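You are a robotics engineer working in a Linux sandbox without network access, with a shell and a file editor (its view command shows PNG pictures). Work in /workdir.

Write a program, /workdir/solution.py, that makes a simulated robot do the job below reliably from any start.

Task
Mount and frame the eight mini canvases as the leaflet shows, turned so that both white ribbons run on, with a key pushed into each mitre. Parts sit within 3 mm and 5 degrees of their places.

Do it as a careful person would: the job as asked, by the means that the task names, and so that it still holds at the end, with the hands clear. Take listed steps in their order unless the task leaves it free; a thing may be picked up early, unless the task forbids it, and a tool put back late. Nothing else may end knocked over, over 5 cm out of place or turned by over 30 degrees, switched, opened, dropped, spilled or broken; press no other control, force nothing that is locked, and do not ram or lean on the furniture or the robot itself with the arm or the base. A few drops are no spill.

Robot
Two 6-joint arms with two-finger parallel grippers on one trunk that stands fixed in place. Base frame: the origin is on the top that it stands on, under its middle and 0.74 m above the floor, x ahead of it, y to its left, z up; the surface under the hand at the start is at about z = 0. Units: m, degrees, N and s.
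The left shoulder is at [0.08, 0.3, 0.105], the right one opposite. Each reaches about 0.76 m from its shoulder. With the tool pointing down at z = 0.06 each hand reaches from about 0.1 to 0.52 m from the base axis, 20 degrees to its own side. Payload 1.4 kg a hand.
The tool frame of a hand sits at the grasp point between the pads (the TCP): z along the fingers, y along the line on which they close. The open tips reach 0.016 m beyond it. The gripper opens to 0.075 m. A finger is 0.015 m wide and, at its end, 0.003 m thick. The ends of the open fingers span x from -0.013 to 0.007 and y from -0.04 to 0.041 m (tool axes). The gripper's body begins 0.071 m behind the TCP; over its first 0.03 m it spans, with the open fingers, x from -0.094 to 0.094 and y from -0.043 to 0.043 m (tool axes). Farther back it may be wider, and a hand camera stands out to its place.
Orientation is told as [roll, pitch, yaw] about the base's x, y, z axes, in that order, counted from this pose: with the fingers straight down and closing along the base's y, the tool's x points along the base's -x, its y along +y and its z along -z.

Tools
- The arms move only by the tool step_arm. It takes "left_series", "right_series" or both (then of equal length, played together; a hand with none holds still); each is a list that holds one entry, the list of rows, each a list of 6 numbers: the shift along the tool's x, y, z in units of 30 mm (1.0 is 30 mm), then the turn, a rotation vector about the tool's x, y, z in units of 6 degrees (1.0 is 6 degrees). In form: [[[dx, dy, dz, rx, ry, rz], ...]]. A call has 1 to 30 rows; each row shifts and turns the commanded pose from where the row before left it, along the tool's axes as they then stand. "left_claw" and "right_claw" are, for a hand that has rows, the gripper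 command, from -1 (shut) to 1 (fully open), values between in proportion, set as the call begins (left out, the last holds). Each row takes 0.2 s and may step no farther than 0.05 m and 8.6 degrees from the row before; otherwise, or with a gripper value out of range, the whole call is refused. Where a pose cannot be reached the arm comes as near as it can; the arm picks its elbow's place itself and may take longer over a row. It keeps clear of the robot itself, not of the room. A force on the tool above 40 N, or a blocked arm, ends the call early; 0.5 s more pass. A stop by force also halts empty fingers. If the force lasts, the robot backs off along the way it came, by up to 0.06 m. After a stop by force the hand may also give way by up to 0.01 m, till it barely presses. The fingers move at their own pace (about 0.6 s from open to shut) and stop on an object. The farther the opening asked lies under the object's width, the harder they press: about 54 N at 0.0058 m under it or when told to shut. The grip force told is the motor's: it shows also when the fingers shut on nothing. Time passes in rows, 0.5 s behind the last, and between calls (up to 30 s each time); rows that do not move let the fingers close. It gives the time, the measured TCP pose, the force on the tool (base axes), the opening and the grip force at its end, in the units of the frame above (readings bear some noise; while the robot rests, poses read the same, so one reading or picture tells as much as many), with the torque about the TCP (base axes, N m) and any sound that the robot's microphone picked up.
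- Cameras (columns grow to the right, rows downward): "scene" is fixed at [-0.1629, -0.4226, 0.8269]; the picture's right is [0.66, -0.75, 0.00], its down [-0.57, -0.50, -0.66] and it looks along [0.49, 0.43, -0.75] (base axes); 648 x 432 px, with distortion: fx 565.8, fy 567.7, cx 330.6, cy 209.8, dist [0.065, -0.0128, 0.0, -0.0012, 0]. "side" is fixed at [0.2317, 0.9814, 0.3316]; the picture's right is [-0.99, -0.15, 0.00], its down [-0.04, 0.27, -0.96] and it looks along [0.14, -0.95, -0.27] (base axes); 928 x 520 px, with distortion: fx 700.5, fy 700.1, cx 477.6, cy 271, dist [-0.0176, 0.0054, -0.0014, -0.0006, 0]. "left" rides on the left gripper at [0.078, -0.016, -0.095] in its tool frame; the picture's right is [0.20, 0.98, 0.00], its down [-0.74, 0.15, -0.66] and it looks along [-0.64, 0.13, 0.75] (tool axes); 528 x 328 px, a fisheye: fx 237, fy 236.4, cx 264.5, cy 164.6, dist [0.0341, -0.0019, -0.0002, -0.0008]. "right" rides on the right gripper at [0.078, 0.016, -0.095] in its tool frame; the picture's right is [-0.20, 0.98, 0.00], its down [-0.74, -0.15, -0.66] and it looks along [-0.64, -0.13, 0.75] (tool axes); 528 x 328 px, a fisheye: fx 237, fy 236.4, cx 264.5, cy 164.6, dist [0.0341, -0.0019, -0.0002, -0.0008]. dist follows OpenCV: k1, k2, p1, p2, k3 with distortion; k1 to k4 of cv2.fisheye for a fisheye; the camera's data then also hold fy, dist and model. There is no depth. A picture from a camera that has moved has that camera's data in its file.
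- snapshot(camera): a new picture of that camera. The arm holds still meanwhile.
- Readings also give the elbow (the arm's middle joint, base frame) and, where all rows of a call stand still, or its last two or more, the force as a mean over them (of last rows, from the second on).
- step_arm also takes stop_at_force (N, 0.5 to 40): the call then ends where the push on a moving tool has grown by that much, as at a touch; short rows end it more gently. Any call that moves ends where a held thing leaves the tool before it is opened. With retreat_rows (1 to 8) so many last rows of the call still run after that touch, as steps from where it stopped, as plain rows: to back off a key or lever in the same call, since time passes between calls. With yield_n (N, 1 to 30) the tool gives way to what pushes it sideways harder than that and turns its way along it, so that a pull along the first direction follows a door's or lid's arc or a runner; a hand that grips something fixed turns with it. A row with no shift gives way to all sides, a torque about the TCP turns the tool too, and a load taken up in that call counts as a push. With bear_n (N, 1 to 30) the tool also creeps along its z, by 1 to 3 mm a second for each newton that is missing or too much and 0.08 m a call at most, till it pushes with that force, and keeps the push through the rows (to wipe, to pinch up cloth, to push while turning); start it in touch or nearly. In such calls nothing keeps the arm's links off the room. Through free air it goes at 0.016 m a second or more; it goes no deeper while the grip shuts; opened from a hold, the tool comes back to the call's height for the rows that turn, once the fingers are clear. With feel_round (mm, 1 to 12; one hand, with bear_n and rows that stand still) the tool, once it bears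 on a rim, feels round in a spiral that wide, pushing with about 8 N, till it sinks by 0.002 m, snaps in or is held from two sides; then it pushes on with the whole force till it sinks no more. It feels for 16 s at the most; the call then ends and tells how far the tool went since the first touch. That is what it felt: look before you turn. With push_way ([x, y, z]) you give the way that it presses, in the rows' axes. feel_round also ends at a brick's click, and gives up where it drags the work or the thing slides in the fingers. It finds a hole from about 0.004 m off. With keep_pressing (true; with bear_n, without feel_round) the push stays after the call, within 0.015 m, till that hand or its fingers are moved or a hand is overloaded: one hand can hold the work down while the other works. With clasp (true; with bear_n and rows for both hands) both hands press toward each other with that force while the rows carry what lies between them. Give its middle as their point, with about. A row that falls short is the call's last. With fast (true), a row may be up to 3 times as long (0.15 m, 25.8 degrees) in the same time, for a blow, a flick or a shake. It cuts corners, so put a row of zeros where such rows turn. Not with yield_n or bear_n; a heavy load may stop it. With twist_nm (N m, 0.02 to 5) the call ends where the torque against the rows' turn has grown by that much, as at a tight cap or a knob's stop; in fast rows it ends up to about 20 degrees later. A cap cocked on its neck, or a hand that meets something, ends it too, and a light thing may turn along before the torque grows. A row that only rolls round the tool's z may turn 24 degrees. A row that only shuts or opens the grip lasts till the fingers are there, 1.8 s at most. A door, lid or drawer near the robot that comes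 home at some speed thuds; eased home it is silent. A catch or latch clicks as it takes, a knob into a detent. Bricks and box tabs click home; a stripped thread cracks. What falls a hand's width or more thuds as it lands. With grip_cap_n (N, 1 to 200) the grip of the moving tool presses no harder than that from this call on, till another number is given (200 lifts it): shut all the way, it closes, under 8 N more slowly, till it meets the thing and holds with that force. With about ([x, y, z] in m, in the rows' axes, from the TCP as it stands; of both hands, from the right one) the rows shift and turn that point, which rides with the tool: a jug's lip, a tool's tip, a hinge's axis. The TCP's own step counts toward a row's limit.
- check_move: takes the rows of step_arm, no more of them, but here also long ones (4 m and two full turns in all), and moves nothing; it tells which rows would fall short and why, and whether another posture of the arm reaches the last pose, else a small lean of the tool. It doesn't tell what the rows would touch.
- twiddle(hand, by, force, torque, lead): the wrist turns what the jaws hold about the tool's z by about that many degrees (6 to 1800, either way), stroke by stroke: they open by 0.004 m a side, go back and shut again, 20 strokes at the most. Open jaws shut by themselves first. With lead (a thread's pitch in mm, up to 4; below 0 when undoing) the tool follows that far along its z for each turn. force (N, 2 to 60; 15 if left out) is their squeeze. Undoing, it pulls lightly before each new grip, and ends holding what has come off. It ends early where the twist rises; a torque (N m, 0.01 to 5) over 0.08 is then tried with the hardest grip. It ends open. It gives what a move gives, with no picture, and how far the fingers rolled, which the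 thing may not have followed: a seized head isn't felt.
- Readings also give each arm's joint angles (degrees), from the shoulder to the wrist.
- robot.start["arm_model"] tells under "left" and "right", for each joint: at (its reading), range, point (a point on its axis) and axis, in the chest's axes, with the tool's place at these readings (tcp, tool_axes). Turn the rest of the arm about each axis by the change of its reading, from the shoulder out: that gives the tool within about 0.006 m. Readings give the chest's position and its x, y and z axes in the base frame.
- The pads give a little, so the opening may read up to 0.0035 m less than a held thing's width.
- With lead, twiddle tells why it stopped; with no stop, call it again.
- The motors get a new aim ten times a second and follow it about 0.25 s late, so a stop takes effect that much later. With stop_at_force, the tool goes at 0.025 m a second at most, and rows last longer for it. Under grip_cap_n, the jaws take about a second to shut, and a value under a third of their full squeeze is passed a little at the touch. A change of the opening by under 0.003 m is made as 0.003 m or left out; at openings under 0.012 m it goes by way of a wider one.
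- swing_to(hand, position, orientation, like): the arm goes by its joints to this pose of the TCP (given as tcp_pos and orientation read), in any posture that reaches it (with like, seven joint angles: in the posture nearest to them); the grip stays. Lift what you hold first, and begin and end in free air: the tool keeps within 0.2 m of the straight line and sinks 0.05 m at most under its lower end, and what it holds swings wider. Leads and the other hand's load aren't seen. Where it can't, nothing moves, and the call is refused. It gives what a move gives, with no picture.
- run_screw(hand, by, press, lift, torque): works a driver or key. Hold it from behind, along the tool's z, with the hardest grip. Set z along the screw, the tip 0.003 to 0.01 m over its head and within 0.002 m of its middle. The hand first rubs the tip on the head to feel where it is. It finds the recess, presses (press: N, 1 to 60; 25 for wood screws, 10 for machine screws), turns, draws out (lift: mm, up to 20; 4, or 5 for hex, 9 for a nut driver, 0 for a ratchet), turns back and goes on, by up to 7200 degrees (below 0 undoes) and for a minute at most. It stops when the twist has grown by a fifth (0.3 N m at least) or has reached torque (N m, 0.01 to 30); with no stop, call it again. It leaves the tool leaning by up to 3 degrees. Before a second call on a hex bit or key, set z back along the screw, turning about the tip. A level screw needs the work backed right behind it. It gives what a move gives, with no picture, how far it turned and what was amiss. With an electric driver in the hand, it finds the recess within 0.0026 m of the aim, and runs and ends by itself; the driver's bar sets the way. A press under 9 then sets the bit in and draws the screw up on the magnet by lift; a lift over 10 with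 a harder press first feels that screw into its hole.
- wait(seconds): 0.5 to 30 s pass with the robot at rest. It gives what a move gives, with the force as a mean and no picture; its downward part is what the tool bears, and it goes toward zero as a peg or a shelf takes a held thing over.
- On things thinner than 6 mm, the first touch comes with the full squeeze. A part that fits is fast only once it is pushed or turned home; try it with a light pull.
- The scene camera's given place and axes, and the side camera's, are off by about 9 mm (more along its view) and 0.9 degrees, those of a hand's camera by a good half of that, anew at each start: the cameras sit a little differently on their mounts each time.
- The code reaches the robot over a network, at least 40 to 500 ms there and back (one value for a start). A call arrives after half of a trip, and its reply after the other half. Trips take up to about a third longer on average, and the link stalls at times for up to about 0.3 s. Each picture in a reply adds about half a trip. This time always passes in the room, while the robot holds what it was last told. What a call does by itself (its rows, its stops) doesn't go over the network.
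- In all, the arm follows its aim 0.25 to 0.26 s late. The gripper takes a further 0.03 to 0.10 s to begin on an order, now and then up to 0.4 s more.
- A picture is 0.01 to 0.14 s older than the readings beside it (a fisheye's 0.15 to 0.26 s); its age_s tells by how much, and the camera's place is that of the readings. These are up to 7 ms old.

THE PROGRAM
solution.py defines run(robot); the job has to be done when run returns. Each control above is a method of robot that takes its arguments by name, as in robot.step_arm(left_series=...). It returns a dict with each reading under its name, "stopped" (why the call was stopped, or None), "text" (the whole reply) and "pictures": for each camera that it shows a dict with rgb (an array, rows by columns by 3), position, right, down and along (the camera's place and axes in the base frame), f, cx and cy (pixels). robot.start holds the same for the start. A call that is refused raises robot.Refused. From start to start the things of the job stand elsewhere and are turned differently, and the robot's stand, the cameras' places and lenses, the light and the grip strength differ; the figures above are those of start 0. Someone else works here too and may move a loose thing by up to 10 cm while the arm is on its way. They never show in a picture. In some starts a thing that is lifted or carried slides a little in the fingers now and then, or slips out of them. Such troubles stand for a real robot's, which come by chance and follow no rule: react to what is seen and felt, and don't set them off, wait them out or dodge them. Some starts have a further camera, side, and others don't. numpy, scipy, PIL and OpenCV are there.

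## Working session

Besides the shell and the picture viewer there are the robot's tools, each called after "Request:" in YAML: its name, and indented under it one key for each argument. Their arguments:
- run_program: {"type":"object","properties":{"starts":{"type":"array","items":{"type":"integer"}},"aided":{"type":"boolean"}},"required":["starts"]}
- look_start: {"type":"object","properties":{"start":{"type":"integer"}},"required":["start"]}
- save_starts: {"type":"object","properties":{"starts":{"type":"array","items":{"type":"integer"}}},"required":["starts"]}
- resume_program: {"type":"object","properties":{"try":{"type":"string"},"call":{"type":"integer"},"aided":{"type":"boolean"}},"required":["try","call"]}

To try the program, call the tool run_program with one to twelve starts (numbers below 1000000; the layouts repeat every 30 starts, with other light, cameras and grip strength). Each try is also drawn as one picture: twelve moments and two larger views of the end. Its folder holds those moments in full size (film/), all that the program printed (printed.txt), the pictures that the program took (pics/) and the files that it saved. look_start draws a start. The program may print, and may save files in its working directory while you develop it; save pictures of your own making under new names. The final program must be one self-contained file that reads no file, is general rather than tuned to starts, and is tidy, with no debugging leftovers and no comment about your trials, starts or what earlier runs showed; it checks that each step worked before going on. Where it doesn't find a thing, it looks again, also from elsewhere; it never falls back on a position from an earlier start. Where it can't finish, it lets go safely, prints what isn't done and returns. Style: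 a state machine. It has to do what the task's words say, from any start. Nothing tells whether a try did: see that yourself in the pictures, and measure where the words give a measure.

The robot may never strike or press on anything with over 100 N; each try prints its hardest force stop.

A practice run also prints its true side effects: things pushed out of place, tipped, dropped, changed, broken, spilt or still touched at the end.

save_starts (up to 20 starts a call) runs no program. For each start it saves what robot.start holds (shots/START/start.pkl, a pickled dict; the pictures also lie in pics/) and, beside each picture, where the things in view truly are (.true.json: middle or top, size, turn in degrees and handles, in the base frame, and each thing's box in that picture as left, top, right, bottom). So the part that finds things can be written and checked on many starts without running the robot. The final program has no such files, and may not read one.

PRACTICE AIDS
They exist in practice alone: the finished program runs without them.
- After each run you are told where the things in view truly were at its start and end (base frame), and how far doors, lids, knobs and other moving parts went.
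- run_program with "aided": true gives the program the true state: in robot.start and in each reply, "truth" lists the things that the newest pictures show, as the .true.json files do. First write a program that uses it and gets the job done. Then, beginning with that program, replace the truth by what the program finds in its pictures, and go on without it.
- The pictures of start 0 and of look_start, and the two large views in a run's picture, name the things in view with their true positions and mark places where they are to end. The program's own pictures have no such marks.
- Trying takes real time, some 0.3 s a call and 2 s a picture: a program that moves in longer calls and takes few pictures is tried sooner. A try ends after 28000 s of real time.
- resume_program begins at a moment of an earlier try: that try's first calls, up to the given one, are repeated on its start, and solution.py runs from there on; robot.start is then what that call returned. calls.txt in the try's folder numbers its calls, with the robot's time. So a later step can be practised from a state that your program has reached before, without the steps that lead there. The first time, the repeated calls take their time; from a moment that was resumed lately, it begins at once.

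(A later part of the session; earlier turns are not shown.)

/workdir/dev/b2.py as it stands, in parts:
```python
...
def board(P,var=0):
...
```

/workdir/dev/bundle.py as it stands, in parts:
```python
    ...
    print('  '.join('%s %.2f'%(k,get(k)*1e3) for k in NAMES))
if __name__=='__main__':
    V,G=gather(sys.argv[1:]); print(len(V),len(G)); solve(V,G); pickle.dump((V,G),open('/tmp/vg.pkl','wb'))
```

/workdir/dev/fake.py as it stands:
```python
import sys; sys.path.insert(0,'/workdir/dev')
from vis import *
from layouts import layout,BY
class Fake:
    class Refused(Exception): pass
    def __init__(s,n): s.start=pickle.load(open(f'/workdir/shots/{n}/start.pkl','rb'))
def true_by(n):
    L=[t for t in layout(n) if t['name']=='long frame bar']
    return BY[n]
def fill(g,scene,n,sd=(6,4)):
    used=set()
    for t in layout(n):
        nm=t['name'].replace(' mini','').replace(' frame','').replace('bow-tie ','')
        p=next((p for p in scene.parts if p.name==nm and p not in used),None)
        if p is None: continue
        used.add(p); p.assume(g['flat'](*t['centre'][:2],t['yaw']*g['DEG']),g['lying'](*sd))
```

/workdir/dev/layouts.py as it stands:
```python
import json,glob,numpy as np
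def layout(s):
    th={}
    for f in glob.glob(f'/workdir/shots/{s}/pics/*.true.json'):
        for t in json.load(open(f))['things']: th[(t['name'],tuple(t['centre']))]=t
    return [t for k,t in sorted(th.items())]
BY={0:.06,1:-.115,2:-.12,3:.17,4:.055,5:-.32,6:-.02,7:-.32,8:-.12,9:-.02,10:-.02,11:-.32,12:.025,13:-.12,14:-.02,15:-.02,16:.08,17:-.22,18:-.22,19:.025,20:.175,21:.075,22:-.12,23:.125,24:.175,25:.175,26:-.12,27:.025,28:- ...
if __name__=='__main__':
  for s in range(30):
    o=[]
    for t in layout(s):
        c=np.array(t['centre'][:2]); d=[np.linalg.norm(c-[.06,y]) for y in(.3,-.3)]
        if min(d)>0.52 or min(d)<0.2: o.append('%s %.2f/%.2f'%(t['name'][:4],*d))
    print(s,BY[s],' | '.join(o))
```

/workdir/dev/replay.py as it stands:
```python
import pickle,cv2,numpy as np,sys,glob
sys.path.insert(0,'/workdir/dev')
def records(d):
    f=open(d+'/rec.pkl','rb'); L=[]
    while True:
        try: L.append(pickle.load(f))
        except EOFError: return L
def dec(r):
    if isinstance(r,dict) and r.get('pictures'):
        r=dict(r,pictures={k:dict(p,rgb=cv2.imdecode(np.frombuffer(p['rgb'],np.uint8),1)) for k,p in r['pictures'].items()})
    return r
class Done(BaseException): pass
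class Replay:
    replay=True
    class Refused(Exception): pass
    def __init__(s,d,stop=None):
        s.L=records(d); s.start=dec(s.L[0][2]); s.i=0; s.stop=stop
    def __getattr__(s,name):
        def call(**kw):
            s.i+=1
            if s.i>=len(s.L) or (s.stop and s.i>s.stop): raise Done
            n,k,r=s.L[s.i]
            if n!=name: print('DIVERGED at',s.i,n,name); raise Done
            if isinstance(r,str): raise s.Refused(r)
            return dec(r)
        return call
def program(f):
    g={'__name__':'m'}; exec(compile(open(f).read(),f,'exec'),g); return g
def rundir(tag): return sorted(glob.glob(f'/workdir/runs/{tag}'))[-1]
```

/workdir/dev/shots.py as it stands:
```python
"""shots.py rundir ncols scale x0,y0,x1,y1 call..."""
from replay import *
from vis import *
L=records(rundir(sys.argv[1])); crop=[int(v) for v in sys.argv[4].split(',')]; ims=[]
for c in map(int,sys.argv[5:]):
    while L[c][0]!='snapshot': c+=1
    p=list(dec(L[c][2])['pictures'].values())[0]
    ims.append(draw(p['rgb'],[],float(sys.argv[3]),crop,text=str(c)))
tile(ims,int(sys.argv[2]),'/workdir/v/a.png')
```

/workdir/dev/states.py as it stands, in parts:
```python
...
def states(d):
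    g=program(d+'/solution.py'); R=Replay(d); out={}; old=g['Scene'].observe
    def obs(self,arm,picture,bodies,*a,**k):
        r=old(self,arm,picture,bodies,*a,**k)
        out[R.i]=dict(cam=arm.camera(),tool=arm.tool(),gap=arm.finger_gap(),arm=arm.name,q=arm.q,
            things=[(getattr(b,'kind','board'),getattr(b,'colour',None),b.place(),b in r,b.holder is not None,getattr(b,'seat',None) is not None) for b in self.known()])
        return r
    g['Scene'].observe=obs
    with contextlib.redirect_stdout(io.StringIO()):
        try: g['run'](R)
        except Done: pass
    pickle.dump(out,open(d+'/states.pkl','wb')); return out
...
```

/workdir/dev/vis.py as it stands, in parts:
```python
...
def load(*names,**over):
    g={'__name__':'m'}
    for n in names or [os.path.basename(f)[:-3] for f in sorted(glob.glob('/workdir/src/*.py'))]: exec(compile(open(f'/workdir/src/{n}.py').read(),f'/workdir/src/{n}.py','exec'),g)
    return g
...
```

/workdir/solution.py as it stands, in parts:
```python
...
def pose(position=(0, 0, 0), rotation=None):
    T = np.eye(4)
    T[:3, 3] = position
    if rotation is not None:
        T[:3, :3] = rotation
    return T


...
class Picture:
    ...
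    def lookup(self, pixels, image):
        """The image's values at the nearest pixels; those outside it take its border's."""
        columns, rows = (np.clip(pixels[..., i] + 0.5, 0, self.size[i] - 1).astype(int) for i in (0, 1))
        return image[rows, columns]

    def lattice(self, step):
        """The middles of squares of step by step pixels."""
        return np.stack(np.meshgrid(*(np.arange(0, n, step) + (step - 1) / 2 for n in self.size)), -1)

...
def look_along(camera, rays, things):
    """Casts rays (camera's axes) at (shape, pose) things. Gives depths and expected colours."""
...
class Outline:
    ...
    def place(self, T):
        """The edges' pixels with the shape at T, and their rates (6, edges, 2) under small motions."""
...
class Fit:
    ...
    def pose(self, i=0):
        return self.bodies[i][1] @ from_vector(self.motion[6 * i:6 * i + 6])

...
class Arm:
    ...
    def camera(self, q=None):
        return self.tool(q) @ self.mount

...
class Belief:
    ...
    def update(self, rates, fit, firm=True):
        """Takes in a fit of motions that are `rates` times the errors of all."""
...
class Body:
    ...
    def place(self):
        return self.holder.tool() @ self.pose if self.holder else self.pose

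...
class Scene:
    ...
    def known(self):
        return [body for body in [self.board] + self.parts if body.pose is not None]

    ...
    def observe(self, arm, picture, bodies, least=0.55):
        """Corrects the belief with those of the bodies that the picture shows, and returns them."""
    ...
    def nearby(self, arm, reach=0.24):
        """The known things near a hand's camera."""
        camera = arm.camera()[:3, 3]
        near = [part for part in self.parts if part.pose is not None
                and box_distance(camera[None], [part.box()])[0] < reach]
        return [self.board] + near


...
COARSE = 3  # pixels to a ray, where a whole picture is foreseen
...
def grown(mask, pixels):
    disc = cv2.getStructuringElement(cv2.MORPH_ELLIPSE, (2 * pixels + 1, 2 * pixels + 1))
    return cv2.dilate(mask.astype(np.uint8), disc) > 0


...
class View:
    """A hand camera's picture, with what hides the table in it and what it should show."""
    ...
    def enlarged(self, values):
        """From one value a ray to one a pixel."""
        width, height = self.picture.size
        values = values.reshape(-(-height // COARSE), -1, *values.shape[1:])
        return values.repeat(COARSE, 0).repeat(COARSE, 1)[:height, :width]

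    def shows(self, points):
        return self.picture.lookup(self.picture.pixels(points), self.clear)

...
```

```bash
cd /workdir && for s in 31 33 35 38 42 46 47 53 59; do echo == $s; grep -v 'mount\|view' runs/012_start$s/out.txt | cut -c1-150; grep view runs/012_start$s/out.txt | awk '{printf "%s:%s/%s ", substr($4,1,1), $(NF-1), $NF} END {print ""}'; done; python dev/shots.py 012_start42 4 .8 0,0,528,328 $(grep 'view\|calib\|board?' runs/012_start42/out.txt | sed 's/\[\([0-9]*\) .*/\1/' | head -16)
```

```text
== 31
[7 19s] board? right [ 65.   2. 112.  78. 124. -95.] [ 0.308 -0.12 ] 0 0.79
[7 19s] board [ 318.84 -120.14    0.01    0.00    0.01    0.27]
[9 23s] calib right [ 55.   7.  94.  58. 122. -80.] 1 [ 319.74 -124.87    0.01    0.00    0.01   -0.88]
[12 35s] calib left [34. 39. 68. 73. 53. 53.] 1 [ 319.34 -123.72    0.02    0.01    0.01   -0.82]
l:1/664 r:1/548 r:1/449 l:0/391 r:0/338 r:1/295 r:1/249 l:0/212 l:0/182 r:0/163 r:1/147 r:0/135 
== 33
[7 21s] board? right [ 65.   3. 112.  78. 124. -95.] [0.337 0.132] -4 0.41
[9 29s] board? right [50. 35. 64. 72. 55. 58.] [0.321 0.179] -4 0.52
[12 40s] board? left [ 45.  -5. 111.  84.  86. -49.] [0.32  0.172] -4 0.57
[14 44s] board? left [ 64.   9. 107.  73. 121. -73.] [0.321 0.18 ] -4 0.65
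[14 44s] board [327.80 167.79   0.02  -0.01   0.01  -0.68]
[16 48s] calib left [ 65.   2. 112.  78. 124. -95.] 1 [328.35 166.04   0.02  -0.00   0.01  -1.02]
[20 62s] calib right [33. 38. 69. 73. 53. 53.] 1 [326.50 171.82   0.03  -0.00   0.02  -1.03]
r:1/670 l:1/556 l:1/469 l:1/408 l:1/351 l:1/302 r:0/267 r:0/230 l:1/203 l:1/180 l:1/157 r:0/142 
== 35
[7 18s] board? right [ 65.   2. 113.  78. 124. -95.] [ 0.318 -0.311] 0 0.69
[7 18s] board [ 323.41 -319.56    0.02    0.02    0.01    0.57]
[9 21s] calib right [ 41.  -3. 123.  77. 122. -88.] 1 [ 321.53 -323.78    0.02    0.01    0.03   -0.10]
[12 33s] calib left [50. 35. 65. 73. 55. 59.] 1 [ 321.48 -323.50    0.03    0.02    0.03   -0.13]
r:1/619 r:1/526 r:1/429 r:1/363 r:1/311 r:0/274 l:1/227 l:0/201 r:1/184 r:1/163 r:0/145 r:1/129 
== 38
[6 14s] board? left [41. 33. 71. 77. 57. 49.] [ 0.319 -0.117] 4 0.63
[6 14s] board [ 320.94 -124.29    0.02    0.01    0.00    1.15]
[8 17s] calib left [34. 38. 69. 72. 53. 53.] 1 [ 320.32 -123.42    0.02    0.00    0.01   -0.49]
[11 25s] calib right [24. 21. 69. 85. 58. 36.] 1 [ 320.31 -124.28    0.02    0.00    0.01   -0.41]
r:1/661 r:1/540 l:0/455 r:1/376 r:0/324 l:1/281 l:1/248 l:0/220 r:1/188 r:1/161 r:1/146 r:1/131 
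== 42
[6 14s] board? left [ 28.   5. 110.  54.  61.  76.] [0.316 0.028] 0 0.62
[6 14s] board [319.52  27.10   0.01   0.00   0.00  -1.94]
[8 16s] calib left [14. 18. 95. 54. 49. 88.] 1 [320.70  27.45   0.01   0.01   0.00  -0.67]
[11 25s] calib right [33. 44. 51. 69. 68. 93.] 1 [320.63  27.07   0.02   0.01  -0.00  -0.68]
r:1/687 r:1/590 l:1/486 l:0/434 l:1/389 l:1/351 r:0/302 r:1/276 r:0/250 r:1/228 r:0/206 l:0/182 
== 46
[7 18s] board? right [ 65.   2. 112.  78. 124. -95.] [0.316 0.09 ] 0 0.64
[7 18s] board [317.18  79.50   0.02  -0.01   0.01   0.63]
[9 23s] calib right [ 63.  31.  64.  72. 109. -92.] 1 [319.63  75.75   0.02   0.00   0.02  -0.18]
[13 35s] calib left [24. 21. 69. 84. 58. 35.] 1 [322.02  76.03   0.03  -0.00   0.02  -0.55]
l:1/660 l:1/553 r:1/460 r:1/408 l:0/347 l:1/312 r:0/271 l:1/237 l:1/212 l:1/191 r:0/175 l:0/153 
== 47
[6 14s] board? left [ 19.  -1. 121.  65.  53.  84.] [-0.115  0.177] 4 0.35
[8 18s] board? left [41. 32. 71. 76. 57. 49.] [ 0.326 -0.234] 0 0.76
[8 18s] board [ 319.42 -225.41    0.01    0.01   -0.01    0.84]
[10 21s] calib left [34. 39. 69. 72. 53. 53.] 1 [ 316.59 -224.27    0.01    0.02   -0.01   -1.04]
[13 29s] calib right [ 3. 19. 75. 80. 57. 48.] 1 [ 318.40 -224.91    0.02    0.02   -0.01   -0.72]
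r:1/684 r:1/568 r:1/482 l:0/418 l:1/369 l:1/335 r:1/289 r:1/264 r:1/235 r:1/202 r:1/191 r:1/175 
== 53
[6 16s] board? right [ 19.  -1. 121.  64.  53.  84.] [0.261 0.13 ] 4 0.41
[8 21s] board? right [41. 33. 71. 77. 57. 49.] [0.271 0.132] 0 0.79
[8 21s] board [271.18 124.57   0.00   0.00  -0.00   0.87]
[10 24s] calib right [34. 39. 68. 72. 53. 53.] 1 [272.14 123.98   0.01  -0.02   0.01   0.02]
[13 34s] calib left [24. 21. 69. 85. 58. 35.] 1 [271.69 124.65   0.02  -0.02   0.00   0.07]
l:1/666 l:1/549 r:0/462 l:1/392 r:1/341 l:1/299 l:1/269 r:0/242 r:1/223 r:1/212 l:1/187 l:1/170 
== 59
[6 14s] board? left [ 28.   5. 110.  54.  60.  76.] [ 0.113 -0.199] -32 0.25
[8 17s] board? left [-4.  5. 95. 77. 69. 56.] [ 0.608 -0.016] 84 0.3
[11 26s] board? right [  6. -23. 127.  71.  77. 103.] [ 0.315 -0.329] 0 0.52
[13 31s] board? right [ 8.  2. 96. 83. 80. 10.] [ 0.317 -0.334] 0 0.77
[13 31s] board [ 320.11 -326.87    0.01   -0.00    0.00    0.75]
[15 34s] calib right [-1. 13. 97. 78. 70. -9.] 1 [ 319.75 -326.89    0.01   -0.01   -0.01    0.03]
[18 41s] calib left [49. 35. 64. 73. 55. 58.] 1 [ 320.62 -326.45    0.01   -0.01   -0.01    0.30]
r:1/681 r:1/568 r:1/481 r:1/423 r:1/353 l:1/306 l:0/274 r:1/243 r:1/229 r:1/209 r:1/193 r:1/175 
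```

View /workdir/v/a.png

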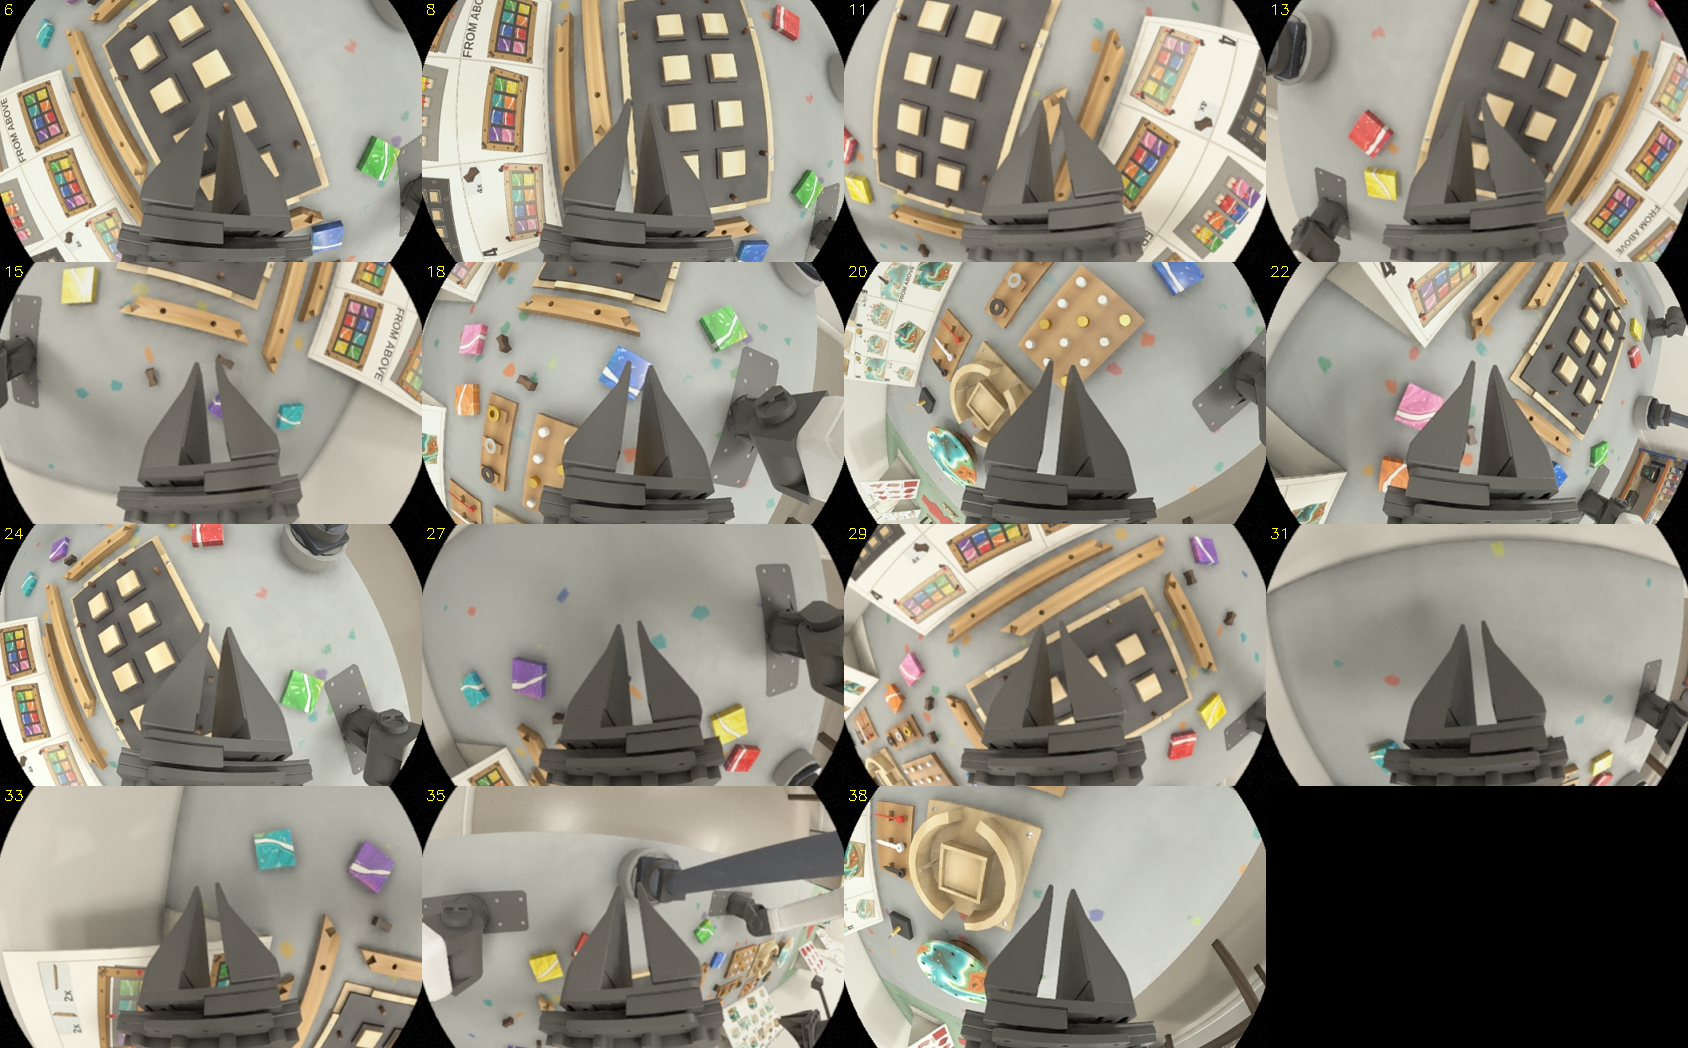

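```bash
cd /workdir && export OMP_NUM_THREADS=1 OPENBLAS_NUM_THREADS=1 && cat > dev/scenes.py <<'E'
"""scenes.py rundir... : replays; stores for each observe what is needed to rebuild the scene (rundir/scenes.pkl)"""
from replay import *
import io,contextlib,copy
def dump(sc):
    return dict(cov=sc.belief.covariance.copy(),arms=[{k:copy.deepcopy(v) for k,v in vars(a).items() if k not in('robot','belief','load')} for a in sc.arms],
        bodies=[(b.pose if b.pose is None else b.pose.copy(),b.holder and sc.arms.index(b.holder),getattr(b,'seat',None)) for b in [sc.board]+sc.parts])
def scenes(d):
    g=program(d+'/solution.py'); R=Replay(d); out={}; old=g['Scene'].snapshot; sc=[]
    def snap(self,arm):
        r=old(self,arm); out[R.i]=(arm.name,dump(self)); return r
    g['Scene'].snapshot=snap
    with contextlib.redirect_stdout(io.StringIO()):
        try: g['run'](R)
        except Done: pass
    pickle.dump(out,open(d+'/scenes.pkl','wb')); return out
class Stage:
    """a scene of the current src, set to the state before a recorded snapshot"""
    def __init__(s,g,tag):
        s.g=g; s.d=rundir(tag); s.R=Replay(s.d); s.S=pickle.load(open(s.d+'/scenes.pkl','rb')); s.n=int(s.d.split('start')[-1]); s.sc=g['Scene'](s.R)
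    def at(s,c,bodies=True):
        name,D=s.S[c]; sc=s.sc; sc.belief.covariance=D['cov'].copy()
        for a,v in zip(sc.arms,D['arms']): vars(a).update(copy.deepcopy(v)); a.load=None
        for b,(T,h,seat) in zip([sc.board]+sc.parts,D['bodies']):
            b.pose=T; b.holder=None if h is None else sc.arms[h]; b.seat=seat
            if b.holder: b.holder.load=b
        arm=sc.arms[name=='right']; pic=s.g['Picture'](dec(s.R.L[c][2])['pictures'][name]); pic.pose=arm.camera()
        return sc,arm,pic
if __name__=='__main__':
    for t in sys.argv[1:]:
        for d in sorted(glob.glob('/workdir/runs/'+t)): print(d,len(scenes(d)))
E
cd dev && (python scenes.py '012_start3*' & python scenes.py '012_start[45]*'; wait) && cat > col.py <<'E'
from scenes import *
from fake import *
g=load(); globals().update(g); out=[]
for d in sorted(glob.glob('/workdir/runs/012_*')):
    st=Stage(g,d.split('/')[-1])
    for c in list(st.S)[2:]:
        sc,arm,pic=st.at(c)
        if sc.board.pose is None: continue
        sc.observe(arm,pic,[sc.board]); fill(g,sc,st.n%30,(3,1))
        v=View(sc,arm,pic); px=pic.lattice(COARSE).reshape(-1,2); ok=pic.lookup(px,v.clear); rgb=pic.lookup(px,cv2.GaussianBlur(pic.rgb,(0,0),.7))
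        P=[p for p in sc.nearby(arm,.4)[1:] if v.shows(p.pose[None,:3,3])[0]]
        seen=[p for p in P if sc.observe(arm,pic,[p])]; pic.pose=arm.camera()
        dep,col=look_along(pic.pose,v.rays,[(b.shape,b.place()) for b in sc.known()])
        t=rgb[ok&np.isinf(dep)]; t=t[(t.max(1)-t.min(1))<.2*t.max(1)]; table=np.median(t,0)
        out.append((st.n,c,'table',t[::20],table))
        for p in seen:
            d1,c1=look_along(pic.pose,v.rays,[(p.shape,p.pose)])
            m=~grown(~v.enlarged(np.isfinite(d1)&(d1<=dep)),1)&v.clear
            out.append((st.n,c,p.colour or p.kind.split()[-1],cv2.GaussianBlur(pic.rgb,(0,0),.7)[m][::3],table))
pickle.dump(out,open('col.pkl','wb'))
E
time python col.py && cat > col2.py <<'E'
import pickle,numpy as np,cv2
out=pickle.load(open('col.pkl','rb'))
for m in ['table','key','bar','purple','blue','teal','green','pink','red','orange','yellow']:
    L=[o for o in out if o[2]==m and len(o[3])>5]; M=[];A=[]
    for n,c,_,rgb,t in L:
        h=cv2.cvtColor((rgb/t)[None].astype(np.float32),cv2.COLOR_RGB2HSV)[0]
        if m in('red','key','orange','bar'): h[:,0]=(h[:,0]+180)%360-180
        M.append(np.median(h,0)); A.append(h[np.random.permutation(len(h))[:50]])
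    M=np.array(M);A=np.vstack(A); f=lambda X,q:' | '.join(' '.join('%.2f'%x if i else '%.0f'%x for x in np.percentile(X[:,i],q)) for i in range(3))
    print(m,len(L),'median:',f(M,[0,50,100]),'   px:',f(A,[5,20,80,95]))
print(np.percentile([o[4] for o in out],[0,50,100],axis=0))
E
python col2.py
```

```text
/workdir/runs/012_start31 15
/workdir/runs/012_start33 18
/workdir/runs/012_start35 15
/workdir/runs/012_start38 15
/workdir/runs/012_start42 15
/workdir/runs/012_start46 15
/workdir/runs/012_start47 16
/workdir/runs/012_start53 16
/workdir/runs/012_start59 18
table 121 median: 58 184 224 | 0.01 0.01 0.03 | 0.90 1.01 1.09    px: 17 36 244 331 | 0.00 0.01 0.02 0.09 | 0.67 0.87 1.10 1.21
key 90 median: 13 21 25 | 0.13 0.31 0.44 | 0.24 0.48 0.91    px: 16 19 23 27 | 0.12 0.21 0.37 0.42 | 0.25 0.33 0.67 0.81
bar 138 median: 29 30 35 | 0.42 0.51 0.57 | 0.61 1.17 1.78    px: 28 29 32 33 | 0.40 0.46 0.55 0.59 | 0.52 0.75 1.38 1.59
purple 30 median: 266 268 294 | 0.09 0.51 0.56 | 0.80 1.14 1.72    px: 256 266 281 315 | 0.05 0.24 0.56 0.60 | 0.57 0.86 1.32 1.61
blue 18 median: 220 223 227 | 0.28 0.65 0.78 | 1.03 1.21 1.59    px: 214 221 225 231 | 0.06 0.36 0.71 0.76 | 0.65 1.02 1.36 1.56
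teal 25 median: 178 182 184 | 0.39 0.62 0.74 | 0.78 1.09 1.27    px: 106 176 184 188 | 0.09 0.29 0.71 0.77 | 0.57 0.84 1.21 1.43
green 35 median: 50 114 323 | 0.03 0.48 0.55 | 0.82 1.16 1.49    px: 75 101 117 126 | 0.06 0.20 0.55 0.62 | 0.50 0.86 1.30 1.51
pink 20 median: 307 332 336 | 0.25 0.37 0.44 | 1.15 1.47 1.65    px: 304 325 336 344 | 0.08 0.24 0.44 0.47 | 0.87 1.24 1.59 1.69
red 20 median: -9 1 2 | 0.11 0.67 0.73 | 0.77 1.36 1.58    px: -10 -0 3 9 | 0.08 0.33 0.73 0.77 | 0.66 1.07 1.50 1.62
orange 26 median: 21 24 37 | 0.12 0.62 0.82 | 1.14 1.47 1.72    px: 17 21 28 38 | 0.09 0.34 0.72 0.81 | 0.76 1.15 1.57 1.72
yellow 25 median: 49 52 59 | 0.27 0.69 0.82 | 1.27 1.54 1.90    px: 45 49 57 61 | 0.15 0.40 0.77 0.85 | 0.79 1.27 1.62 1.83
[[101.04499817 101.0443573   98.04956818]
 [149.48721313 155.23716736 150.12934875]
 [221.27478027 222.67826843 220.21286011]]
real	0m27.035s
user	0m26.257s
sys	0m0.633s
```

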